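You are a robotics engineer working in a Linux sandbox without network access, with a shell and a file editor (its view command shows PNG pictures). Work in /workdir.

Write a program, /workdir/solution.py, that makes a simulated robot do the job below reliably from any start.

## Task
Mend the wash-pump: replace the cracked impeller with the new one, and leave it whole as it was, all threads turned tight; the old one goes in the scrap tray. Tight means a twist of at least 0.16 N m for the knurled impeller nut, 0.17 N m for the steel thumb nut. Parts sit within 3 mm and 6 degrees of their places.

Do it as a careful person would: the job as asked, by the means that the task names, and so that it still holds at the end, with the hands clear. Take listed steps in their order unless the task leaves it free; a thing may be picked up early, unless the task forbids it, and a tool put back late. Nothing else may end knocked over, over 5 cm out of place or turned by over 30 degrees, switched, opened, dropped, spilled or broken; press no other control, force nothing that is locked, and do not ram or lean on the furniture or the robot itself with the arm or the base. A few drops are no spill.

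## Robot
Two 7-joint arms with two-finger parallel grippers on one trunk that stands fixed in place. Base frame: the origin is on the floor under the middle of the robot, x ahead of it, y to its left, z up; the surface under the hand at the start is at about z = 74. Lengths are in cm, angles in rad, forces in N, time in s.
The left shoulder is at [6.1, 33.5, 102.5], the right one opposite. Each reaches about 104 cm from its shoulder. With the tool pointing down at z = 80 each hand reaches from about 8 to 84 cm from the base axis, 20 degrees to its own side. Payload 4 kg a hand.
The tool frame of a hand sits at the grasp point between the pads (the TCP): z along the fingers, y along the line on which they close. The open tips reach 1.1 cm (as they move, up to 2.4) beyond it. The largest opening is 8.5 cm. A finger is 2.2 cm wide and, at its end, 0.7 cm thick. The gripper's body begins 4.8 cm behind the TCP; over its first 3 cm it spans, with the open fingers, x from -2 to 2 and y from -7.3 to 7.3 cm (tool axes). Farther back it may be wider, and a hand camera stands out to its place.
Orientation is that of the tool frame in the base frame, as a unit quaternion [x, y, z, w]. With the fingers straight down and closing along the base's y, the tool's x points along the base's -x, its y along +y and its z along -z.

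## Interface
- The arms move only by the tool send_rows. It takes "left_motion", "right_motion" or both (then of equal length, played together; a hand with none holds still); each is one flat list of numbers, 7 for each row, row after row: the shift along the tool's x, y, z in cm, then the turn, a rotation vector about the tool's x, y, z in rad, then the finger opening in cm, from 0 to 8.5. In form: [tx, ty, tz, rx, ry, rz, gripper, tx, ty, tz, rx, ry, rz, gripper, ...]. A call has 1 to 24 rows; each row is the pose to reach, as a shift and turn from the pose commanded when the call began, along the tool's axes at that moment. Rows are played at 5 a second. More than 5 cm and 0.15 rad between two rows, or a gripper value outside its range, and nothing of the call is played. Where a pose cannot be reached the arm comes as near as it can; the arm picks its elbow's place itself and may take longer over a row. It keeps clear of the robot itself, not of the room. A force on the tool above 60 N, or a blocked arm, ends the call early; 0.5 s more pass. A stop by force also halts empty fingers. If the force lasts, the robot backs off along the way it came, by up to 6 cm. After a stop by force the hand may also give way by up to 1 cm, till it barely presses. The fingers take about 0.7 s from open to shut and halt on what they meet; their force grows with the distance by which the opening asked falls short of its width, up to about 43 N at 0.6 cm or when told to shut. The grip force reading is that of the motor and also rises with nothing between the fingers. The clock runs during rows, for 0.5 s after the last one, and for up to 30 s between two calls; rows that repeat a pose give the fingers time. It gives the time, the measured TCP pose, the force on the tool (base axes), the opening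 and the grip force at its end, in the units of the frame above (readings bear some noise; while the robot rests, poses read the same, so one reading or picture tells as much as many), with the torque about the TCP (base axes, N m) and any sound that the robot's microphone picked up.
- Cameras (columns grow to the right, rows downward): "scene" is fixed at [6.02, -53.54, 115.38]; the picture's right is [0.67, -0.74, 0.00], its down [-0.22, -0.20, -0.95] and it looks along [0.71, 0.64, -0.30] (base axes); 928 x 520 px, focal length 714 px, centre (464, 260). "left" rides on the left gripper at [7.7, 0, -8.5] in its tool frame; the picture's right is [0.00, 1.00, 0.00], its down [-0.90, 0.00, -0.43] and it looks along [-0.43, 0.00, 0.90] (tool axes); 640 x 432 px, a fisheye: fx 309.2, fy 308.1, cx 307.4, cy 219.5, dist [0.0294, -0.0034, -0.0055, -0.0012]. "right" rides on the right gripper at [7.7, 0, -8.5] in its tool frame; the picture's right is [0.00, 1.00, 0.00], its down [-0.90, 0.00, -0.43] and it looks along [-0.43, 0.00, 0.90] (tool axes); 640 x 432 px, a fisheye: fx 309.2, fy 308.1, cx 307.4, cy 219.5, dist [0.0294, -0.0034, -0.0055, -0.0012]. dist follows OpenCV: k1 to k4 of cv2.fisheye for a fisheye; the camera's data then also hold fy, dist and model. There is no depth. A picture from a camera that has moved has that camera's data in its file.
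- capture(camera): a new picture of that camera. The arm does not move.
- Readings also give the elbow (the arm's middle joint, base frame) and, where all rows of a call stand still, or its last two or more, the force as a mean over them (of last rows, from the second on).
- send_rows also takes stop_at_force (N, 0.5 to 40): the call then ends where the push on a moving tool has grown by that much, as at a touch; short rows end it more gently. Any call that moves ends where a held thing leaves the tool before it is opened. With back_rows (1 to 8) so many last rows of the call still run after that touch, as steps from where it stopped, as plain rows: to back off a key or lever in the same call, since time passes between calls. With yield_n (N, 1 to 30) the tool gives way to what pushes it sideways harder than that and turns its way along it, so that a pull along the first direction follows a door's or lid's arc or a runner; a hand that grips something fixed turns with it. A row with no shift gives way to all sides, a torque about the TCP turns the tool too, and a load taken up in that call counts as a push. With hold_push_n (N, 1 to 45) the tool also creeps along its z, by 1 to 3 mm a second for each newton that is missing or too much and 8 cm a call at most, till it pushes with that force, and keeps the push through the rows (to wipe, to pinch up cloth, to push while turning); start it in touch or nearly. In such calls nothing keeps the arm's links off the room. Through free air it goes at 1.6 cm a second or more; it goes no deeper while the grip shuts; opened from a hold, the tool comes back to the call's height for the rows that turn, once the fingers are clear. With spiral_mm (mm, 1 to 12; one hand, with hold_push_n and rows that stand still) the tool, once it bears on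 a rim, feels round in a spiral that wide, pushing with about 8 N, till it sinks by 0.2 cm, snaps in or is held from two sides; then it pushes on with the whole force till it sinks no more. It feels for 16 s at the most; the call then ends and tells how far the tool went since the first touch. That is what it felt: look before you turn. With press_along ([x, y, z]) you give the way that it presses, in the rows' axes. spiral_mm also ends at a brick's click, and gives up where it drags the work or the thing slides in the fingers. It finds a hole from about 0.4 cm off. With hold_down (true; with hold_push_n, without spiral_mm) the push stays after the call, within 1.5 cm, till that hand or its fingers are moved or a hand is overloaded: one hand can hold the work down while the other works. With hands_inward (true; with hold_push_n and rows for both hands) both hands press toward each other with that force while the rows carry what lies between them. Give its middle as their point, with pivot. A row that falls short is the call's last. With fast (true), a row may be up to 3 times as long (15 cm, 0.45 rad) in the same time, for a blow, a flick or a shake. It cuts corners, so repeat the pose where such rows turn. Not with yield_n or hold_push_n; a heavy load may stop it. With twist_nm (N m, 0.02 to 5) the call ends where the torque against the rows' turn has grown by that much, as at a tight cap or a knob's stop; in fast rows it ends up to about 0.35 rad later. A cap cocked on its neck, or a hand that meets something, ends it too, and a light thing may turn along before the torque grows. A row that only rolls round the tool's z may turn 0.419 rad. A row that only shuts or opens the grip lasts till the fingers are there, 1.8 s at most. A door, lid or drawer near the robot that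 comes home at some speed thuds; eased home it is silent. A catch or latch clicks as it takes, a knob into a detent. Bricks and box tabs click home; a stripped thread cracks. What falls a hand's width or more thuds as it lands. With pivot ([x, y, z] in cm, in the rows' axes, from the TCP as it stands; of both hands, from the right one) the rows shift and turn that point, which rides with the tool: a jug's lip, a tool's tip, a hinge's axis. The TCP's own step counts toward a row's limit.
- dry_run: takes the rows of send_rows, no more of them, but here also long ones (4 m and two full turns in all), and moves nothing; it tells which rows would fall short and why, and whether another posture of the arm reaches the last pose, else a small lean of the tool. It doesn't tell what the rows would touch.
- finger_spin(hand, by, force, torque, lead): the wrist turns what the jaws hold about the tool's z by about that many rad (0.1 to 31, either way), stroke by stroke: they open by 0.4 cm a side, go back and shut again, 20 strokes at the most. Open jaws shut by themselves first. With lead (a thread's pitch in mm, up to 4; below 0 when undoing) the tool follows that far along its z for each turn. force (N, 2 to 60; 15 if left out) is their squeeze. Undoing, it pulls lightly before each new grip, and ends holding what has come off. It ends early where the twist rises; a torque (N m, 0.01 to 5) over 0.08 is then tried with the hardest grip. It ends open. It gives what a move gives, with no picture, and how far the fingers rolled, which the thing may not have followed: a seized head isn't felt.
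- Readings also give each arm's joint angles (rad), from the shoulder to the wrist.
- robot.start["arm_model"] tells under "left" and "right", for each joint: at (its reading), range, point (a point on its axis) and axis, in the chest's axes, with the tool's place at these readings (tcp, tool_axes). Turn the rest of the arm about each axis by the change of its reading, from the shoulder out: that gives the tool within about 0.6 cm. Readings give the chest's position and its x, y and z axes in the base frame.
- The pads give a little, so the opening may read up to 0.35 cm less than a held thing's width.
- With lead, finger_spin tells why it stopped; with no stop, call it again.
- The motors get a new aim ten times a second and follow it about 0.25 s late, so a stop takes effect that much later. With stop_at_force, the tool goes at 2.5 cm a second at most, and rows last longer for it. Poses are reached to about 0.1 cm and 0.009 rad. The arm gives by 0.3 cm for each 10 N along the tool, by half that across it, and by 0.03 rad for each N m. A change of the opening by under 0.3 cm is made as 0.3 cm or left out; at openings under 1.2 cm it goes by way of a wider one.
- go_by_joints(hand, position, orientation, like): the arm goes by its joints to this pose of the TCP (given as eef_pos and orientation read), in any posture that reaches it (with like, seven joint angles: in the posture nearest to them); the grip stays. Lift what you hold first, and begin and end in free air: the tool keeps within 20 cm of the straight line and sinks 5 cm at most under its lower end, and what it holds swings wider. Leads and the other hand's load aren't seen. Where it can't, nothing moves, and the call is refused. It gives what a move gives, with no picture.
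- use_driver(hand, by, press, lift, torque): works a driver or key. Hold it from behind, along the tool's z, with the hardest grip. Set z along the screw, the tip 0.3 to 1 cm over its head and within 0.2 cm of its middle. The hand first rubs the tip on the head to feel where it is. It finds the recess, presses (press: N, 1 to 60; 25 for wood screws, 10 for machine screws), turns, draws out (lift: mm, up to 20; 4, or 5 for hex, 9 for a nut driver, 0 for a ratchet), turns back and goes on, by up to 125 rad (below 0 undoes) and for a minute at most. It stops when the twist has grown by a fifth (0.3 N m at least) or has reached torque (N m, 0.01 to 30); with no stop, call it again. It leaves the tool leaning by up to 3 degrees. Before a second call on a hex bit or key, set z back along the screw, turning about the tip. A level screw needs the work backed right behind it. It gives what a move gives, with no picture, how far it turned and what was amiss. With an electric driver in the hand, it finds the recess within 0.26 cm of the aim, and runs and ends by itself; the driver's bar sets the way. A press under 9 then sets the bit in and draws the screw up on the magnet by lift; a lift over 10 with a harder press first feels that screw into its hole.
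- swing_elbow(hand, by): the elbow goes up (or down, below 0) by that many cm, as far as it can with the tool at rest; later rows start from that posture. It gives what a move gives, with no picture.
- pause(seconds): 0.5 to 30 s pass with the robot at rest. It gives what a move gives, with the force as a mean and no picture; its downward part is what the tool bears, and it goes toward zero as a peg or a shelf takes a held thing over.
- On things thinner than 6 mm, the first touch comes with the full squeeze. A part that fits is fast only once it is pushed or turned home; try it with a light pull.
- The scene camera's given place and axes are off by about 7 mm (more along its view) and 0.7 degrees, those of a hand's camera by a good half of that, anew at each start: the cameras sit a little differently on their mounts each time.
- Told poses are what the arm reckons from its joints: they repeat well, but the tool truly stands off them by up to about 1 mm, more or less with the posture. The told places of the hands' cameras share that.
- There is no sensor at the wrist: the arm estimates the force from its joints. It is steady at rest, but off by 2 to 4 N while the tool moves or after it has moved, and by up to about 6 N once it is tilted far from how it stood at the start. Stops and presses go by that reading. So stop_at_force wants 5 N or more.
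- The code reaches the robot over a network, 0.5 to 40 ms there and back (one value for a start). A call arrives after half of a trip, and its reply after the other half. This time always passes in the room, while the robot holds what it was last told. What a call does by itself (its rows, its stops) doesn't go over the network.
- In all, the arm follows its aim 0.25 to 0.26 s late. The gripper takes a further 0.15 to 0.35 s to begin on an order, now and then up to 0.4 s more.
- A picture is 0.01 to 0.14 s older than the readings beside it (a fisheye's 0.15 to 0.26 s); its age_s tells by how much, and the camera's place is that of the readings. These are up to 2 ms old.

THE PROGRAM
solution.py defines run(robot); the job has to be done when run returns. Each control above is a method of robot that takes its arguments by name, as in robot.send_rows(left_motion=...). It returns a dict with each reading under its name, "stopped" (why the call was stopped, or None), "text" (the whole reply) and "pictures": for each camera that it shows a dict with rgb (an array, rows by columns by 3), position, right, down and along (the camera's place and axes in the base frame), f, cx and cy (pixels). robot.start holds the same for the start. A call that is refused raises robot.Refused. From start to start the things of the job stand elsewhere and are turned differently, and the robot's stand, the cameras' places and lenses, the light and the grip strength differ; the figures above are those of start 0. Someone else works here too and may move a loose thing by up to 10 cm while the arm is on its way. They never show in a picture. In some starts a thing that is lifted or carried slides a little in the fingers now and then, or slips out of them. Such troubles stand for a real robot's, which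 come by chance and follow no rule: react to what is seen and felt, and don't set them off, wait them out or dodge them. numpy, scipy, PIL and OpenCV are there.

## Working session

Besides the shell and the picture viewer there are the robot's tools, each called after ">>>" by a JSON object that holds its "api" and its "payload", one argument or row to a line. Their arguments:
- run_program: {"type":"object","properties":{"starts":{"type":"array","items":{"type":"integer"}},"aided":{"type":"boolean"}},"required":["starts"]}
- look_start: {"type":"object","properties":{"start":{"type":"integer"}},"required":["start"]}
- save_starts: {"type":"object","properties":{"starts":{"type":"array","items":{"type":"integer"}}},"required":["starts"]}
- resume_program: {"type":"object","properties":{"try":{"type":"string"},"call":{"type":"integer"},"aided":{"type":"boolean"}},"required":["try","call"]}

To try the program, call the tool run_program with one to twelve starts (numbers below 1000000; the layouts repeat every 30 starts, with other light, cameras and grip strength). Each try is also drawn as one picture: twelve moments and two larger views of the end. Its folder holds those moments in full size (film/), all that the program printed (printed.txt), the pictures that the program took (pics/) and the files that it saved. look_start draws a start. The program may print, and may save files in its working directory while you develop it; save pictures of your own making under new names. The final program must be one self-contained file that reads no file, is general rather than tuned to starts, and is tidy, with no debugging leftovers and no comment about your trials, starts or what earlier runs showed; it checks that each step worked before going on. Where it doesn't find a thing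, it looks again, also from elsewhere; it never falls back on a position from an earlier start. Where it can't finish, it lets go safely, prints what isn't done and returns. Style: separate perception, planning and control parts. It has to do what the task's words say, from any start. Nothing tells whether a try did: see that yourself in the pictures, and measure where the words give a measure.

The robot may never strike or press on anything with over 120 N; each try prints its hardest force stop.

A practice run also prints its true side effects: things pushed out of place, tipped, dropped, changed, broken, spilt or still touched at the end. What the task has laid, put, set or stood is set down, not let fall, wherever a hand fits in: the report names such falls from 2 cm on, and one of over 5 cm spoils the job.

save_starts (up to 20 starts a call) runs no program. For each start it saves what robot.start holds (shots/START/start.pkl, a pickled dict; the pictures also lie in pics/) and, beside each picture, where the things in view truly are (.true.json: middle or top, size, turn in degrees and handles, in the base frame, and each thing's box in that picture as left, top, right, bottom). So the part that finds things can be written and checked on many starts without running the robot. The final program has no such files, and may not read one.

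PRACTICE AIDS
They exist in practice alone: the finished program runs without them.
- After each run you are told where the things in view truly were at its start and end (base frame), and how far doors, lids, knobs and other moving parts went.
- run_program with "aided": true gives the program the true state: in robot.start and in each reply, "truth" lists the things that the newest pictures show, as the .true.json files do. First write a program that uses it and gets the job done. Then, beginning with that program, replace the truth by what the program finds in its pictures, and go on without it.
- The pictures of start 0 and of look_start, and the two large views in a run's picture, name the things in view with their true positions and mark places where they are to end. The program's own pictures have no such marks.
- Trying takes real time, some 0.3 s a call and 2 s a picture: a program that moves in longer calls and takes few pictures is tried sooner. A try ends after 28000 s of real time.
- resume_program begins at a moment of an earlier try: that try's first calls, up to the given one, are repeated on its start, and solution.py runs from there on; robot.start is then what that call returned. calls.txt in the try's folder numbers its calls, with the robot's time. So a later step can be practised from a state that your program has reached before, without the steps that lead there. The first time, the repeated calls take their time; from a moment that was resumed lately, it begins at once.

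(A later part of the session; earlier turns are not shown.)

```bash
cd /workdir; cat src/p4_find.py
```

```text
# ----------------------------------------------------------------------------
# Perception: finding the pump, the parts, the tray and the free table top
# ----------------------------------------------------------------------------

PUMP_SURE = 0.6
PUMP_KEPT = 0.5
PART_SURE = 0.55
HELD_SURE = 0.4
TRAY_SURE = 0.4
UPRIGHT = [np.zeros(3)]
LEANING = UPRIGHT + [0.12 * heading(angle) for angle in np.radians(range(0, 360, 60))]


def best_fit(view, shape, guesses, freedom):
    fits = [fit_shape([view], shape, guess, freedom) for guess in guesses]
    return max(fits, key=lambda fit: fit[1], default=(None, 0.0))


def find_pump(view, shape, centre, radius, covered):
    """The pump's pose if the view shows it within radius of centre, else None."""
    if covered:
        marks, pivot, tilts, freedom = Shape().add(PIPE_MOUTH, UP * 9.6), UP * PIPE_TOP, LEANING, FREE
    else:
        marks, pivot, tilts, freedom = Shape().circle(7.2, FLANGE_TOP, depth=1.0), UP, UPRIGHT, TURNING
    for place in likely_places(view, marks, at_height(centre, TABLE), radius, 2):
        pose, score = best_fit(view, shape, likely_turns(view, shape, place, pivot, tilts, 3), freedom)
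        if score > PUMP_SURE:
            return pose
    return None


def refind(view, shape, pose, freedom):
    """The best fit of a shape that stands within a few centimetres of pose, turned about the same."""
    places = likely_places(view, shape, pose.origin, 3.0, 4, pose.axes, 200)
    return best_fit(view, shape, [Pose(place, pose.axes) for place in places], freedom)


def calibrate_on(views, shape, pose):
    """Fits the pump and the camera's mount to views from all sides. Returns the pose and its worst score."""
    fits = [(view, *refind(view, shape, pose, FREE)) for view in views]
    sightings = [(view, alone) for view, alone, score in fits if score > PUMP_KEPT]
    if len(sightings) < 2:
        return pose, 0.0
    middles = [alone.to_world(UP * FLANGE_TOP)[:2] for _, alone in sightings]
    rise = np.mean([resting(alone).origin[2] - alone.origin[2] for _, alone in sightings])
    rows = [np.hstack([np.eye(2), -view.told.axes[:2]]) for view, _ in sightings]
    rows += [[0, 0, *views[0].told.axes[2]], 0.05 * np.eye(5)[2:]]
    solution = np.linalg.lstsq(np.vstack(rows), np.concatenate([*middles, [rise, 0, 0, 0]]), rcond=None)[0]
    views[0].mount.error = views[0].mount.error + [*solution[2:], 0, 0, 0]
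    pose = sightings[0][1].nudged([*solution[:2] - middles[0], 0, 0, 0, 0])
    for reaches in ((8, 6, 4, 3), (3, 2, 2)):
        pose = fit_shape(views, shape, resting(pose), TIPPING, reaches, calibrate=True)[0]
    pose = fit_shape(views, shape, resting(pose), TURNING, (2, 2), calibrate=True)[0]
    return pose, min(agreement([view], shape, pose) for view in views)


def resting(pump):
    """The pump's pose with the lowest corner of its base plate on the table."""
    if pump.level:
        return Pose.upright(at_height(pump.origin, TABLE), pump.yaw)
    lowest = min(pump.to_world([*corner, 0.0])[2] for corner in PLATE_CORNERS)
    return Pose(pump.origin + UP * (TABLE - lowest), pump.axes)


def part_freedom(kind):
    return TURNING if kind.marks else ON_TABLE


def spot_part(view, kind, last, radius, possible):
    """The best pose of an upright part within radius of its last pose, and its score."""
    places = likely_places(view, kind.marks or kind.shape, last.origin, radius, 20)
    places = [place for place in places if possible(view, place)][:4]
    if kind.marks:
        guesses = [pose for place in places for pose in likely_turns(view, kind.shape, place, UP, UPRIGHT, 2)]
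    else:
        guesses = [Pose.upright(place, last.yaw) for place in places]
    return best_fit(view, kind.shape, guesses, part_freedom(kind))


def find_part(views, kind, last, radius, possible):
    """The pose of an upright part that at least two views agree on, else None.

    A view counts for a place only if possible(view, place) holds.
    """
    fits = [(None, PART_SURE)]
    for view in views:
        pose, score = spot_part(view, kind, last, radius, possible)
        if score > PART_SURE:
            witnesses = [other for other in views if possible(other, pose.origin)
                         and other.shows(other.project(pose.origin[None, None]))[0, 0]]
            if len(witnesses) > 1:
                fits.append(fit_shape(witnesses, kind.shape, pose, part_freedom(kind)))
    return max(fits, key=lambda fit: fit[1])[0]


CELL = 0.4
GRID = np.stack(np.meshgrid(np.arange(38, 104, CELL), np.arange(-78, 50, CELL), [TABLE], indexing="ij"), -1)[:, :, 0]


def disc(radius):
    return cv2.getStructuringElement(cv2.MORPH_ELLIPSE, (2 * round(radius / CELL) + 1,) * 2)


def cells_near(point, radius):
    return np.linalg.norm(GRID[..., :2] - point[:2], axis=2) < radius


def cell_of(points):
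    cells = np.clip(np.round((points[..., :2] - GRID[0, 0, :2]) / CELL).astype(int), 0, np.array(GRID.shape[:2]) - 1)
    return cells[..., 0], cells[..., 1]


def distance_to_box(pose, corner):
    """Per cell, the distance to the level rectangle that has this corner in the pose's frame."""
    return np.linalg.norm(np.maximum(abs(pose.to_own(GRID)[..., :2]) - corner, 0), axis=2)


def tints(view, height):
    """Per cell of the grid: is it shown, its brightness, and its red over green and green over blue."""
    pixels = view.project(GRID + UP * height)
    light = np.log(view.sample(view.rgb, pixels) + 0.03)
    return view.shows(pixels), light[..., 1], light[..., :2] - light[..., 1:]


def find_tray(view):
    """The red tray's pose if the view shows it, else None."""
    shown, light, tint = tints(view, TRAY_HEIGHT / 2)
    red = shown & (tint[..., 0] - np.maximum(tint[..., 1], 0) > 0.2) & (light + tint[..., 0] > -1.5)
    red = cv2.morphologyEx(red.astype(np.uint8), cv2.MORPH_CLOSE, disc(0.8))
    count, labels, stats, _ = cv2.connectedComponentsWithStats(cv2.morphologyEx(red, cv2.MORPH_OPEN, disc(1.2)))
    guesses = []
    for label in range(1, count):
        if 50 < stats[label, cv2.CC_STAT_AREA] * CELL ** 2 < 220:
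            middle, _, angle = cv2.minAreaRect(GRID[labels == label][:, :2].astype(np.float32))
            guesses += [Pose.upright(at_height(middle, TABLE), math.radians(angle + turn)) for turn in (0, 90)]
    pose, score = best_fit(view, tray_shape(), guesses, TURNING)
    return pose if score > TRAY_SURE else None


def bare_wood(view, around):
    """The cells where the view shows the bare top of the table that the point around lies on."""
    shown, light, tint = tints(view, 0.0)
    sample = shown & cells_near(around, 28) & (GRID[..., 0] > around[0] - 8) & (tint.sum(2) > 0.2)
    if sample.sum() < 500:
        return np.zeros(shown.shape, bool)
    wood = np.median(tint[sample], axis=0)
    depth = tint @ wood / (wood @ wood)
    hue = tint @ [wood[1], -wood[0]] / np.linalg.norm(wood)
    step = cv2.morphologyEx(depth.astype(np.float32), cv2.MORPH_GRADIENT, np.ones((3, 3), np.uint8))
    bare = shown & (abs(depth - 1) < 0.5) & (abs(hue) < 0.12) & (step < 0.2)
    bare &= light > np.median(light[sample]) - 0.9
    count, labels = cv2.connectedComponents(cv2.morphologyEx(bare.astype(np.uint8), cv2.MORPH_OPEN, disc(1.6)))
    return np.isin(labels, [label for label in range(1, count) if (sample & (labels == label)).sum() > 300])


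class TableMap:
    """Per cell, how far the table's edge and the nearest foreign thing are."""

    def __init__(self, views, around, known):
        """known lists (place, radius) of the job's own things, which are no clutter."""
        votes = np.sum([bare_wood(view, around) for view in views], axis=0)
        chances = np.sum([view.shows(view.project(GRID)) for view in views], axis=0)
        cells = np.argwhere((votes >= 2) & (votes > 0.5 * chances))[:, ::-1]
        top = np.zeros(votes.shape, np.uint8)
        cv2.fillConvexPoly(top, cv2.convexHull(np.vstack([cells, cells + [0, len(top)]]).astype(np.int32)), 1)
        explained = np.any([votes > 0] + [cells_near(place, radius) for place, radius in known], axis=0)
        clutter = cv2.morphologyEx(top * ~explained, cv2.MORPH_OPEN, disc(3.2))
        self.to_edge = cv2.distanceTransform(top, cv2.DIST_L2, 5) * CELL
        self.to_clutter = np.minimum(cv2.distanceTransform(1 - clutter, cv2.DIST_L2, 5) * CELL, 99)
        self.clutter = GRID[::5, ::5][clutter[::5, ::5] > 0]
```

```bash
cd /workdir; cat src/p5_plan.py
```

```text
# ----------------------------------------------------------------------------
# Planning: reach, clearance, and where things are put down
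# ----------------------------------------------------------------------------

WRIST_BACK = 31.0           # from the TCP to the wrist
ARM_LENGTH = 72.5           # from the shoulder to the wrist, not quite stretched
PUMP_REACH = 62.5           # the pump's shaft stands no farther from the shoulder while it is worked on
PART_REACH = 70.5
ROLL_RANGE = 2.7            # to either side of the middle yaw
FINGERTIP = 2.33
HAND_RADIUS = 11.5
HOVER = 4.6                 # the hand looks at a part from this far above its grasp point
WIDE_OPEN = 8.5


class Stance:
    """The tool's orientation: straight down, rolled to yaw, then leant by a level rotation vector."""

    def __init__(self, yaw, lean=(0.0, 0.0, 0.0)):
        self.yaw = yaw
        self.lean = np.array(lean, float)

    @property
    def axes(self):
        return rotation(self.lean) @ rotation(UP * self.yaw) @ np.diag([-1.0, 1.0, -1.0])

    @property
    def slant(self):
        return float(np.linalg.norm(self.lean))

    def turned(self, angle):
        return Stance(self.yaw + angle, rotation(UP * angle) @ self.lean)

    def toward(self, other, share):
        return Stance(self.yaw + (other.yaw - self.yaw) * share, self.lean + (other.lean - self.lean) * share)

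    def reaches(self, point):
        return np.linalg.norm(point - WRIST_BACK * self.axes[:, 2] - SHOULDER) <= ARM_LENGTH

    def reaching(self, point):
        """This stance, leant outward as far as it takes to reach the point."""
        stance = self
        for slant in np.arange(0.0, 1.2, 0.02):
            if stance.reaches(point):
                break
            stance = Stance(self.yaw, np.cross(outward(point), UP) * slant)
        return stance


def outward(point):
    return heading(bearing(point - SHOULDER))


def middle_yaw(point):
    """The tool's yaw at this point when the wrist's roll joint is in the middle of its range."""
    return bearing(point - SHOULDER) - 2.95


def usable_yaw(yaw, point):
    return middle_yaw(point) + wrap(yaw - middle_yaw(point))


def stroke_start(point, way):
    """The stance from which the wrist turns a nut farthest; way is 1 to tighten, -1 to undo."""
    return Stance(middle_yaw(point) + way * ROLL_RANGE)


def drawn_in(point, good):
    """The point, moved level toward the shoulder till good(point) holds."""
    places = (point - outward(point) * distance for distance in np.arange(0.0, 30.0, 0.5))
    return next(filter(good, places), point)


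def hand_spheres(opening):
    """The hand as points (tool frame) with the radius that each keeps clear above itself."""
    half = [(0.0, opening / 2 + 0.4, finger_reach(opening), 1.2), (0.0, opening / 2 + 1.6, -1.5, 1.6),
            (0.0, 5.2, -4.0, 2.2)]
    return np.array(half + [(x, -y, z, r) for x, y, z, r in half] + [(0, 0, -4.8, 4.2), (7.7, 0, -6.0, 3.5)])


def clearance(tcp, stance, opening, obstacles):
    """The least level gap between the hand and the obstacles (x, y, radius, top) that rise to it."""
    spheres = hand_spheres(opening)
    places = Pose(tcp, stance.axes).to_world(spheres[:, :3])
    gaps = np.linalg.norm(places[:, None, :2] - obstacles[:, :2], axis=2) - spheres[:, 3:] - obstacles[:, 2]
    lowest = places[:, 2:] - spheres[:, 3:] * math.sin(stance.slant)
    return np.where(lowest < obstacles[:, 3] + 0.4, gaps, 99.0).min()


def grasp_point(part_pose, kind, stance):
    """Where the TCP goes to take the part."""
    ahead = FINGERTIP - kind.bite
    height = kind.grip - ahead + (1.1 - kind.bite) * math.sin(stance.slant)
    return part_pose.to_world(UP * height) - ahead * stance.axes[:, 2]


class Bench:
    """What stands where."""

    def __init__(self):
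        self.thumb_nuts = [Part(THUMB_NUT, STUD_CIRCLE * heading(angle) + UP * 10.2, name=f"thumb nut {number}")
                           for number, angle in enumerate(STUD_ANGLES, 1)]
        self.cover = Part(COVER, UP * 9.6)
        self.ring = Part(RING, UP * 7.6)
        self.impeller_nut = Part(IMPELLER_NUT, UP * 10.5)
        self.collar = Part(COLLAR, UP * 9.7)
        self.old_impeller = Part(IMPELLER, UP * 7.9, name="cracked impeller")
        self.new_impeller = Part(IMPELLER, UP * 7.9, fitted=False, name="new impeller")
        self.kept = [*self.thumb_nuts, self.cover, self.ring, self.impeller_nut, self.collar]
        self.parts = [*self.kept, self.old_impeller, self.new_impeller]
        self.pump = None
        self.tray = None
        self.table = None
        self.berths = {}            # the places kept free for the parts that come off
        self.spoilt = []            # (place, radius) where a part could not be put down

    @property
    def closed(self):
        return self.cover.fitted and all(nut.fitted and nut.turns <= 0 for nut in self.thumb_nuts)

    def pump_shape(self):
        """The pump as it is now. Parts that have play on it only hide things."""
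        shape = body_shape()
        for part in self.parts:
            if part.fitted:
                firm = (part.kind.pitch > 0 and part.turns <= 0) or (part is self.cover and self.closed)
                shape.add(part.kind.shape, part.place, edges=firm)
        return shape

    def seat_of(self, part):
        return self.pump.carrying(Pose.upright(part.place))

    def loose(self, but=None):
        return [part for part in self.parts if part.pose is not None and part is not but]

    def obstacles(self, but=None, pump=True, tray=True, clutter=True):
        """Upright cylinders (x, y, radius, top) round all that stands on the table."""
        things = []
        for part in self.loose(but):
            x, y, z = part.pose.origin
            things += [(x, y, part.kind.radius, z + min(part.kind.height, 2.1)),
                       (x, y, min(part.kind.radius, 3.0), z + part.kind.height)]
        if tray and self.tray is not None:
            things += [(*self.tray.to_world([x, y, 0])[:2], 3.3, TABLE + TRAY_HEIGHT)
                       for x in (-3.4, 0, 3.4) for y in (-2.4, 2.4)]
        if pump and self.pump is not None:
            drums = [(0.83 * x, 0.85 * y, 1.7, 0.8) for x, y in PLATE_CORNERS]
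            drums += [(0, 0, 8.2, 0.8), (0, 0, 7.2, PIN_TOP), (0, 0, 3.0, PIPE_TOP if self.cover.fitted else 0)]
            for x, y, radius, top in drums:
                place = self.pump.to_world([x, y, top])
                things.append((place[0], place[1], radius, place[2]))
        if clutter and self.table is not None:
            things += [(x, y, 1.0, TABLE + 27) for x, y, _ in self.table.clutter]
        return np.array(things + [(0, 0, 0, TABLE)])

    def highest_along(self, start, end, radius, pump=True):
        """The top of the tallest thing that comes within radius of the way."""
        things = self.obstacles(pump=pump, clutter=False)
        way = np.linspace(start[:2], end[:2], 30)
        gaps = np.linalg.norm(way[:, None] - things[:, :2], axis=2).min(0) - things[:, 2]
        return max([TABLE, *things[gaps < radius, 3]])

    def room_to_turn(self, point):
        return self.table is None or point[2] > TABLE + 27 or self.table.to_clutter[cell_of(point)] > HAND_RADIUS

    def could_stand(self, part, view, place):
        """Whether the view could show the part on the table at this place."""
        if self.table.to_edge[cell_of(place)] == 0 or self.table.to_clutter[cell_of(place)] == 0:
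            return False
        if any(flat_distance(place, other.pose.origin) < min(other.kind.radius, 3.3) + 0.5
               for other in self.loose(part)):
            return False
        top = self.pump.to_own(place + UP * part.kind.height)
        return not self.pump_shape().hidden(top[None], self.pump.to_own(view.camera().origin))[0]

    def choose_stance(self, part, pose, near):
        """How to take the part at pose or put it there: with room round the hand, at a yaw close to near."""
        kind = part.kind
        things = self.obstacles(but=part, pump=not part.fitted)
        radial = bearing(pose.origin - SHOULDER)

        def merit(stance):
            room = clearance(grasp_point(pose, kind, stance), stance, kind.gap, things)
            on_pump = stance.yaw + self.pump.yaw - pose.yaw
            strain = max(abs(stance.yaw - middle_yaw(pose.origin)),
                         abs(wrap(on_pump - middle_yaw(self.pump.origin)))) - 2.5
            askew = stance.slant * abs(math.sin(stance.yaw - radial))
            return min(room, 1.5) - 5 * max(strain, 0) - 30 * askew - 0.1 * abs(stance.yaw - near)

        yaws = [usable_yaw(pose.yaw + 2 * math.pi * way / kind.ways, pose.origin) for way in range(kind.ways)]
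        return max((Stance(yaw).reaching(pose.to_world(UP * (kind.grip + HOVER))) for yaw in yaws), key=merit)

    def fitting_stance(self, part, load, stance):
        """How to hold a part over its seat, if it has the pose load at this stance: turned as it was at first."""
        seat = self.seat_of(part)
        if part.kind.pitch:
            return stroke_start(seat.origin, 1)
        if stance.slant < 0.02:
            stance = Stance(stance.yaw)
        if part.kind is IMPELLER:
            return stance.turned(np.clip(stance.yaw - middle_yaw(seat.origin), -2.4, 2.4) + middle_yaw(seat.origin) - stance.yaw)
        return stance.turned(usable_yaw(stance.yaw + seat.yaw - load.yaw, seat.origin) - stance.yaw)

    def pump_stance(self, place):
        """How to take the pump by its inlet pipe: the farther out it is carried, the more the tool leans outward.

        That brings the arm's own weight nearer to the shoulder, which could not bear both otherwise.
        """
        ends = (self.pump.origin, place)
        farthest = max(ends, key=lambda end: flat_distance(end, SHOULDER))
        slant = np.interp(flat_distance(farthest, SHOULDER), (58.0, 69.0), (0.4, 0.9))
        return Stance(usable_yaw(bearing(farthest - SHOULDER) + math.pi, farthest),
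                      np.cross(outward(farthest), UP) * slant)

    def scrap_stance(self, grip, near):
        """Where in the tray the held impeller is put, and with what stance."""
        toward_arm = self.tray.to_own(self.tray.origin - 2.0 * outward(self.tray.origin))
        spot = self.tray.to_world([*toward_arm[:2], TRAY_FLOOR])
        above = spot + UP * (IMPELLER.grip + HOVER)
        if not Stance(0.0).reaches(above):
            return spot, Stance(usable_yaw(bearing(spot - SHOULDER) + math.pi, spot)).reaching(above)
        yaws = middle_yaw(spot) + np.linspace(-2.4, 2.4, 17)
        things = self.obstacles(tray=False)

        def merit(stance):
            room = clearance(spot - stance.axes @ grip.origin, stance, IMPELLER.gap, things)
            return min(room, 1.5) - 0.1 * abs(stance.yaw - near)

        return spot, max(map(Stance, yaws), key=merit)

    def in_tray(self, point):
        return (abs(self.tray.to_own(point)[:2]) < TRAY_CORNER).all()

    def choose_berth(self, part, pump, berths, keep_off=()):
        """The free place nearest to the pump where the hand can put the part down and take it again."""
        radius = part.kind.radius
        from_pump = np.linalg.norm(GRID - pump.origin, axis=2)
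        fits = (self.table.to_edge > min(radius + 2.0, 6.0)) & (self.table.to_clutter > max(radius + 2.0, 7.0))
        fits &= cells_near(SHOULDER, PART_REACH) & (from_pump > max(12.5, radius + 8.5))
        fits &= distance_to_box(pump, PLATE_CORNERS[2]) > radius + 1.5
        fits &= distance_to_box(self.tray, TRAY_CORNER) > max(radius + 1.5, 4.0)
        for other in self.parts:
            place = berths.get(other) if other.pose is None else other.pose.origin
            if other is not part and place is not None:
                fits &= ~cells_near(place, radius + other.kind.radius + 2.5)
        for place, distance in keep_off:
            fits &= ~cells_near(place, distance)
        if not fits.any():
            return None
        cost = from_pump - np.minimum(self.table.to_edge, radius + 4.0)
        return GRID[fits][np.argmin(cost[fits])]

    def berth_for(self, part):
        for berths in (self.berths, {}):
            place = self.choose_berth(part, self.pump, berths, self.spoilt)
            if place is not None:
                return place
        raise Failure(f"there is no room for the {part.name}")

    def lay_out(self, pump):
        """A berth for each part that comes off, or None if they do not all find one."""
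        berths = {}
        for part in sorted(self.kept, key=lambda part: -part.kind.radius):
            berths[part] = self.choose_berth(part, pump, berths)
            if berths[part] is None:
                return None
        return berths

    def pump_places(self, reach, slack):
        """The cells within reach where the pump can stand."""
        fits = cells_near(SHOULDER, reach) & (self.table.to_edge > 8.0 - slack)
        for corner in PLATE_CORNERS:
            sideways = self.pump.axes @ [*corner, 0] * [0, 1, 0]
            fits &= self.table.to_edge[cell_of(GRID + sideways)] > 0.9 - slack
        fits &= self.table.to_clutter > 14.0 - slack
        fits &= distance_to_box(self.tray, TRAY_CORNER) > PUMP_RADIUS + 1.0 - slack
        if self.new_impeller.pose is not None:
            around = Pose.upright(self.new_impeller.pose.origin, self.pump.yaw)
            fits &= ~cells_near(around.origin, 13.2 - slack) & (distance_to_box(around, PLATE_CORNERS[2]) > 4.5 - slack)
        if not self.pump.level:
            raised_side = self.pump.origin - 5.5 * heading(bearing(self.pump.axes[:, 2]))
            fits &= ~cells_near(raised_side, 15.0 - slack)
        return fits

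    def nearest_first(self, cells):
        return sorted(GRID[::2, ::3][cells[::2, ::3]], key=lambda place: flat_distance(place, self.pump.origin))

    def pump_stands_well(self):
        return (self.pump.level and self.pump_places(PUMP_REACH + 1.2, 1.5)[cell_of(self.pump.origin)]
                and self.lay_out(self.pump) is not None)

    def choose_work_place(self):
        """The nearest place for the pump that leaves room for all its parts, if possible with some to spare."""
        for slack, shifts in ((0.0, (0.0, -1.5, 1.5)), (0.8, (0.0, -1.0, 1.0)), (0.8, (0.0,))):
            for place in self.nearest_first(self.pump_places(PUMP_REACH + slack / 2, slack)):
                if all(self.lay_out(Pose.upright(place + [0, shift, 0], self.pump.yaw)) for shift in shifts):
                    return place
        return None

    def choose_side_place(self):
        """Any place for the pump that frees what it stands on."""
        for slack in (0.0, 1.0, 2.0, 3.0):
            places = self.nearest_first(self.pump_places(PART_REACH, slack))
            if places:
                return places[0]
        return None

    def choose_spare_berth(self):
        """A place for the new impeller from where it leaves the pump a work place."""
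        spare, pose = self.new_impeller, self.new_impeller.pose
        spare.pose = None
        place, berth = self.choose_work_place(), None
        if place is not None:
            pump = Pose.upright(place, self.pump.yaw)
            berth = self.choose_berth(spare, pump, self.lay_out(pump), [(place, 15.0), (self.pump.origin, 13.0)])
        spare.pose = pose
        return berth
```

```bash
cd /workdir; cat src/p6_control.py src/p7_scout.py
```

```text
# ----------------------------------------------------------------------------
# Control: moving an arm, and handling a part with it
# ----------------------------------------------------------------------------

class Arm:
    """Moves one hand and reads its senses."""

    ROWS = 20
    ROW_TURN = 0.14
    ROW_ROLL = 0.415

    def __init__(self, robot, side):
        self.robot = robot
        self.side = side
        self.reading = robot.start
        self.asked_opening = WIDE_OPEN
        self.mount = Mount()

    def _read(self, name):
        return self.reading[f"{self.side}_{name}"]

    @property
    def position(self):
        return np.array(self._read("eef_pos"), float)

    @property
    def pose(self):
        return Pose(self.position, Rotation.from_quat(self._read("orientation")).as_matrix())

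    @property
    def stance(self):
        """The yaw counts whole turns, which the wrist's roll joint tells."""
        axes = self.pose.axes
        lean = np.cross(-UP, axes[:, 2])
        lean *= math.acos(min(1.0, -axes[2, 2])) / max(np.linalg.norm(lean), 1e-9)
        twist, bend, roll = self._read("joint angles")[4:]
        roughly = roll + twist * math.cos(bend) - 2.7
        return Stance(roughly + wrap(bearing(-rotation(-lean) @ axes[:, 0]) - roughly), lean)

    @property
    def opening(self):
        return self._read("opening")

    @property
    def weight(self):
        """The downward force on the tool."""
        return -self._read("wrist_force")[2]

    @property
    def twist(self):
        """The torque on the tool about the vertical."""
        return self._read("moment")[2]

    def _play(self, steps, opening=None, touch=None):
        """Plays (shift, turn) steps in the tool's axes. Tells whether a touch of that force ended them."""
        if opening is not None:
            self.asked_opening = opening
        rows = [float(value) for shift, turn in steps for value in (*shift, *turn, self.asked_opening)]
        options = {"stop_at_force": touch} if touch else {}
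        self.reading = self.robot.send_rows(**{f"{self.side}_motion": rows}, **options)
        if self.reading["stopped"] and not touch:
            raise Mishap(self.reading["stopped"])
        return bool(self.reading["stopped"])

    def move(self, point, stance, opening=None, step=4.0):
        """Goes straight to a pose through free air."""
        for _ in range(6):
            here, first = self.pose, self.stance
            turn = abs(stance.yaw - first.yaw) + np.linalg.norm(stance.lean - first.lean)
            count = math.ceil(max(np.linalg.norm(point - here.origin) / step, turn / self.ROW_TURN, 1))
            way = [Pose(here.origin + (point - here.origin) * share, first.toward(stance, share).axes).within(here)
                   for share in np.arange(1, min(count, self.ROWS) + 1) / count]
            self._play([(pose.origin, rotation_vector(pose.axes)) for pose in way], opening)
            if count <= self.ROWS:
                return

    def settle(self, point, stance, opening=None, within=0.06):
        """Goes to a pose and corrects what is left over."""
        for _ in range(4):
            there = np.linalg.norm(point - self.position) < within and abs(stance.yaw - self.stance.yaw) < within / 4
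            if there and opening in (None, self.asked_opening):
                return
            self.move(point, stance, opening)
        if np.linalg.norm(point - self.position) > within + 0.2:
            raise Mishap("the arm does not get there")

    def shift(self, vector, step=2.0, touch=None):
        """Shifts the hand from where it was last sent. Tells whether it touched something on the way."""
        count = math.ceil(max(np.linalg.norm(vector) / step, 1))
        for done in range(0, count, self.ROWS):
            stride = vector @ self.pose.axes / count
            if self._play([(stride * (row + 1), np.zeros(3)) for row in range(min(count - done, self.ROWS))],
                          touch=touch):
                return True
        return False

    def grip(self, opening):
        self._play([(np.zeros(3), np.zeros(3))], opening)

    def roll(self, angle, press=0.0):
        """Turns the hand clockwise about its own axis, after a small advance. Returns how far it turned."""
        before = self.stance.yaw
        count = math.ceil(max(abs(angle) / self.ROW_ROLL, 1))
        self._play([(UP * press, UP * angle * row / count) for row in range(0 if press else 1, count + 1)])
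        return before - self.stance.yaw

    def swing_elbow(self, by):
        self.reading = self.robot.swing_elbow(hand=self.side, by=by)

    def unwind(self, point, roll):
        """Goes by its joints to a point high up, with the elbow on top and the wrist rolled from its middle."""
        self.move(at_height(self.position, point[2]), self.stance)
        orientation = Rotation.from_matrix(Stance(middle_yaw(point) + roll).axes).as_quat()
        self.reading = self.robot.go_by_joints(
            hand=self.side, position=point.tolist(), orientation=orientation.tolist(),
            like=[bearing(point - SHOULDER), 0.3, 0.0, 1.4, 0.0, 1.45, roll])

    def look(self):
        self.reading = self.robot.pause(seconds=0.5)
        return View(self.robot.capture(camera=self.side)["pictures"][self.side], self.opening, self.mount)


class Hand:
    """The working arm among the things on the bench, and what it holds."""

    TOUCH = 6.0

    def __init__(self, arm, bench):
        self.arm = arm
        self.bench = bench
        self.part = None
        self.grip = None            # the held part's pose in the tool's frame
        self.free_height = None     # of the TCP just before the fingers closed

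    @property
    def load(self):
        """The held part's pose."""
        return self.arm.pose.carrying(self.grip)

    @property
    def holding(self):
        return self.part is not None and -0.38 < self.arm.opening - self.part.kind.width < 0.25

    def check_hold(self):
        if self.part is not None and not self.holding:
            raise Mishap("it is not in the fingers")

    def travel(self, point, stance, opening=None):
        """Goes to a pose over the top of whatever stands on the way, and turns only where there is room."""
        arm, bench = self.arm, self.bench
        if flat_distance(arm.position, point) > 1.0 or abs(stance.yaw - arm.stance.yaw) > 0.1:
            hang = self.part.kind.grip if self.part else FINGERTIP
            level = bench.highest_along(arm.position, point, HAND_RADIUS) + hang + 1.5
            start, end = (at_height(place, max(level, place[2])) for place in (arm.position, point))
            first = arm.stance
            for place in (start, drawn_in(start, bench.room_to_turn)):
                if np.linalg.norm(place - arm.position) > 0.4:
                    arm.move(drawn_in(place, first.reaches), first)
            arm.move(drawn_in(drawn_in(end, bench.room_to_turn), stance.reaches), stance, opening)
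            if flat_distance(drawn_in(end, stance.reaches), arm.position) > 1.0:
                arm.move(drawn_in(end, stance.reaches), stance)
        arm.settle(point, stance, opening, within=0.3)
        self.check_hold()

    def bring(self, foot, stance):
        """Carries the held part till its foot is at this point."""
        point = foot - stance.axes @ self.grip.origin
        self.travel(point, stance)
        self.arm.settle(point, stance)

    def descend_on(self, part, pose, stance):
        """From above, slips the open fingers over the part."""
        point = grasp_point(pose, part.kind, stance)
        self.arm.settle(at_height(point, self.arm.position[2]), stance, part.kind.gap)
        if self.arm.shift(point - self.arm.position, step=0.4, touch=10.0):
            raise Mishap("the fingers met something on their way down")
        self.arm.settle(point, stance)

    def close_on(self, part, pose, squeeze=None):
        self.free_height = self.arm.position[2]
        self.part, self.grip = part, pose.within(self.arm.pose)
        self.grip.origin[1] = 0.0
        self.arm.grip(part.kind.width - (squeeze or part.kind.squeeze))
        self.check_hold()

    def let_go(self):
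        gap = self.part.kind.gap if self.part else self.arm.asked_opening
        self.part = None
        self.arm.grip(gap)

    def back_off(self):
        self.let_go()
        self.arm.move(drawn_in(self.arm.position + UP * HOVER, self.arm.stance.reaches), self.arm.stance)

    def lift(self, height):
        """Draws the held part straight up. If it sticks, it is lowered again."""
        start = self.arm.position
        stuck = self.arm.shift(UP * height, step=0.3, touch=14.0)
        self.check_hold()
        if stuck:
            self.arm.shift(at_height(self.arm.position, start[2]) - self.arm.position, step=0.2, touch=self.TOUCH)
            raise Mishap("it sticks")

    def heave(self, height):
        """Raises the heavy thing in the fingers till its foot is at that height."""
        for _ in range(4):
            self.arm.shift(UP * min(height - self.load.origin[2] + 0.3, 2.0), step=0.35)
            self.check_hold()
            if self.load.origin[2] > height - 0.2:
                return
        raise Mishap("it does not come up")

    def unburden(self):
        """Lowers the heavy thing in the fingers till the table bears it."""
        if self.arm.weight > 9.0:
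            self.arm.shift(-UP * max(self.load.origin[2] - TABLE - 0.3, 0.3), step=0.3, touch=20.0)
        for _ in range(10):
            if self.arm.weight < 9.0:
                return
            self.arm.shift(-UP * 0.35)

    def lower_onto(self, height):
        """Lowers the held part till it touches. Returns how far above that height its lowest point stays."""
        kind = self.part.kind

        def gap():
            return self.load.origin[2] - kind.radius * math.sin(self.load.tilt) - height

        for _ in range(2):
            self.arm.shift(-UP * max(gap() + 0.55, 0.3), step=0.2, touch=self.TOUCH)
            self.check_hold()
            if gap() < 0.2:
                break
        return gap()

    def turn_nut(self, way):
        """One stroke of the wrist with the nut in the fingers. Tells whether the hand kept to the nut's axis."""
        nut = self.part
        axis = self.bench.seat_of(nut).origin
        angle = self.arm.stance.yaw - stroke_start(axis, -way).yaw
        nut.turns -= self.arm.roll(angle, press=0.1 if way > 0 else 0.0) / (2 * math.pi)
        self.check_hold()
        return flat_distance(self.arm.position, axis) < 0.22

    def wind_back(self, nut, way):
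        """With open fingers round the nut, gets ready for the next stroke."""
        seat = self.bench.seat_of(nut)
        stance = stroke_start(seat.origin, way)
        self.arm.roll(self.arm.stance.yaw - stance.yaw)
        self.arm.settle(grasp_point(seat, nut.kind, stance), stance)

    def pulls_free(self):
        """Whether the held nut follows a light pull."""
        self.arm.shift(UP * 0.38)
        if self.arm.position[2] > self.free_height + 0.23:
            return True
        self.arm.shift(-UP * 0.38)
        return False

    def mean_twist(self):
        """The torque that the arm feels over a number of small clockwise turns."""
        readings = []
        for _ in range(12):
            self.arm.roll(0.1)
            readings.append(self.arm.twist)
        return np.mean(readings[1:])

    def measure_twist(self, nut, squeeze):
        """Turns a seated nut till the pads slip on it, and returns the twist that this takes."""
        seat = self.bench.seat_of(nut)
        stance = Stance(middle_yaw(seat.origin) + 0.6)
        twists = []
        for gripping in (False, True):
            self.arm.roll(self.arm.stance.yaw - stance.yaw)
            self.arm.settle(grasp_point(seat, nut.kind, stance), stance)
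            if gripping:
                self.close_on(nut, seat, squeeze)
            twists.append(self.mean_twist())
        self.let_go()
        return twists[1] - twists[0]


# ----------------------------------------------------------------------------
# Looking: taking the camera to where it shows what is needed
# ----------------------------------------------------------------------------

# Places high over the table (x, y), each with the wrist's roll from its middle.
STATIONS = [(56, -32, 2.7), (56, -2, 2.4), (58, 8, 0.7), (62, -18, 1.1), (62, -8, -0.6), (64, -38, -0.2)]


class Scout:
    """Keeps the bench's knowledge up to date with the hand camera."""

    def __init__(self, hand):
        self.hand = hand
        self.arm = hand.arm
        self.bench = hand.bench
        self.views = []             # the latest ones from round the pump

    def look_from(self, point, roll):
        point = drawn_in(point, lambda place: Stance(0.0).reaches(place) and self.bench.room_to_turn(place))
        self.hand.travel(point, Stance(middle_yaw(point) + roll), None if self.hand.part else WIDE_OPEN)
        return self.arm.look()

    def overviews(self):
        for x, y, roll in STATIONS:
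            yield self.look_from(np.array([x, y, TABLE + 32]), roll)

    def look_round(self, centre):
        """Four views of a place, from all sides."""
        point = drawn_in(at_height(centre, TABLE + 23), lambda place: flat_distance(place, SHOULDER) < 65)
        rolls = np.array([2.3, 0.8, -0.7, -2.2]) * (1 if self.arm.stance.yaw > middle_yaw(point) else -1)
        return [self.look_from(point - UP * 0.7 * index, roll) for index, roll in enumerate(rolls)]

    def seek_pump(self):
        """Finds the pump roughly, from high up. Returns the views that it took."""
        bench, views, pose = self.bench, [], None
        for view in self.overviews():
            views.append(view)
            pose = pose or find_pump(view, bench.pump_shape(), self.arm.position + [10, 0, 0], 24, bench.cover.fitted)
            if pose is not None and len(views) > 1:
                bench.pump = resting(pose)
                return views
        raise Failure("the pump is not to be seen")

    def study_pump(self):
        """Finds the pump exactly, and with it how the camera sits on the hand."""
        bench = self.bench
        for _ in range(4):
            centre = bench.pump.origin
            self.views = self.look_round(centre)
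            if not self.fit_pump():
                self.seek_pump()
            elif flat_distance(bench.pump.origin, centre) < 3.0:
                return
        raise Failure("the pump cannot be made out")

    def fit_pump(self):
        bench, mount = self.bench, self.arm.mount
        shape, known = bench.pump_shape(), mount.error
        sightings = (find_pump(view, shape, bench.pump.origin, 14, bench.cover.fitted) for view in self.views)
        for guess in filter(None, chain([bench.pump], sightings)):
            pose, score = calibrate_on(self.views, shape, guess)
            if score > PUMP_KEPT:
                bench.pump = pose
                return True
            mount.error = known
        return False

    def survey(self):
        """Finds the pump, the tray and the free table top."""
        bench = self.bench
        views = self.seek_pump()
        self.study_pump()
        views += self.views
        self.seek_tray(views)
        bench.table = TableMap(views, bench.pump.origin, [(bench.pump.origin, 13.0), (bench.tray.origin, 10.0)])
        self.views = views

    def seek_tray(self, views):
        for view in chain(views, self.overviews()):
            pose = find_tray(view)
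            if pose is not None:
                self.bench.tray = pose
                return
        raise Failure("the scrap tray is not to be seen")

    def track_tray(self):
        """Updates the tray's pose from where the hand is. Tells whether it stood about where it was thought to."""
        bench = self.bench
        view = self.arm.look()
        pose, score = fit_shape([view], tray_shape(), bench.tray, TURNING, reaches=(12, 8, 5, 3, 2))
        if score < TRAY_SURE:
            self.seek_tray([])
            return False
        moved = flat_distance(pose.origin, bench.tray.origin)
        bench.tray = pose
        return moved < 1.0

    def confirm_in_tray(self, part):
        pose, score = spot_part(self.arm.look(), part.kind, part.pose, 4.0, lambda view, place: self.bench.in_tray(place))
        print("in tray", score)

    def track_pump(self, view):
        """Updates the pump's pose from a close view. Tells whether it stood about where it was thought to."""
        bench, hand = self.bench, self.hand
        shape = bench.pump_shape()
        if hand.part is not None:
            held = hand.load.within(bench.pump)
            shape.add(hand.part.kind.shape, held.origin, held.yaw, edges=False)
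        pose, score = fit_shape([view], shape, bench.pump, TURNING)
        if score < PUMP_KEPT:
            self.study_pump()
            return False
        moved = flat_distance(pose.origin, bench.pump.origin)
        bench.pump = pose
        return moved < 0.5

    def hover_at_seat(self, part, choose_stance):
        """Brings the open hand over a part on the pump. Returns the stance that it has there."""
        for _ in range(4):
            seat = self.bench.seat_of(part)
            stance = choose_stance(seat)
            self.hand.travel(grasp_point(seat, part.kind, stance) + UP * HOVER, stance, part.kind.gap)
            if self.track_pump(self.arm.look()):
                return stance
        raise Mishap("the pump is not where it was")

    def sees_standing(self, part):
        """Updates a loose part's pose from where the hand is. Tells whether it stands where it was thought to."""
        pose, score = fit_shape([self.arm.look()], part.kind.shape, part.pose, part_freedom(part.kind))
        if score < PART_SURE:
            self.search(part, part.pose)
            return False
        moved = flat_distance(pose.origin, part.pose.origin)
        part.pose = pose
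        return moved < 0.6

    def hover_over(self, part):
        """Brings the open hand over a loose part. Returns the stance that it has there."""
        for _ in range(4):
            stance = self.bench.choose_stance(part, part.pose, self.arm.stance.yaw)
            self.hand.travel(grasp_point(part.pose, part.kind, stance) + UP * HOVER, stance, part.kind.gap)
            if self.sees_standing(part):
                return stance
            if part.fitted:
                break
        raise Mishap("it is not where it was")

    def sees_grip_kept(self, view):
        """Whether the held part still sits in the fingers as it was taken."""
        kind, expected = self.hand.part.kind, self.hand.load
        pose, score = fit_shape([view], kind.shape, expected, part_freedom(kind), reaches=(5, 3, 2, 2))
        return score > HELD_SURE and flat_distance(pose.origin, expected.origin) < 0.15

    def sees_on_pump(self, part, views):
        seat = self.bench.seat_of(part)
        pose, score = fit_shape(views, part.kind.shape, seat, ON_SEAT, reaches=(3, 2, 2))
        return score > PART_SURE and np.linalg.norm(pose.origin - seat.origin) < 0.3

    def find_on_table(self, part, views, last, radius):
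        last = Pose.upright(at_height(last.origin, TABLE), last.yaw)
        part.pose = find_part(views, part.kind, last, radius, partial(self.bench.could_stand, part))
        return part.pose is not None

    def search(self, part, last):
        """Finds a part that is not at its last pose: back on the pump, close by, or anywhere on the table."""
        part.pose, part.fitted = None, False
        if flat_distance(last.origin, self.bench.pump.origin) < PUMP_RADIUS:
            self.study_pump()
            if self.sees_on_pump(part, self.views):
                part.fitted = True
                return
        if self.find_on_table(part, self.look_round(last.origin), last, 18.0):
            return
        if not self.find_on_table(part, list(self.overviews()), last, 45.0):
            raise Failure(f"the {part.name} is not to be found")

    def find_new_impeller(self):
        """It may stay unseen as long as the pump is not level, for then it can lie under it."""
        spare, pump = self.bench.new_impeller, self.bench.pump
        if not self.find_on_table(spare, self.views, pump, 34.0) and pump.level:
            if not self.find_on_table(spare, list(self.overviews()), pump, 45.0):
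                raise Failure("the new impeller is not to be seen")
```

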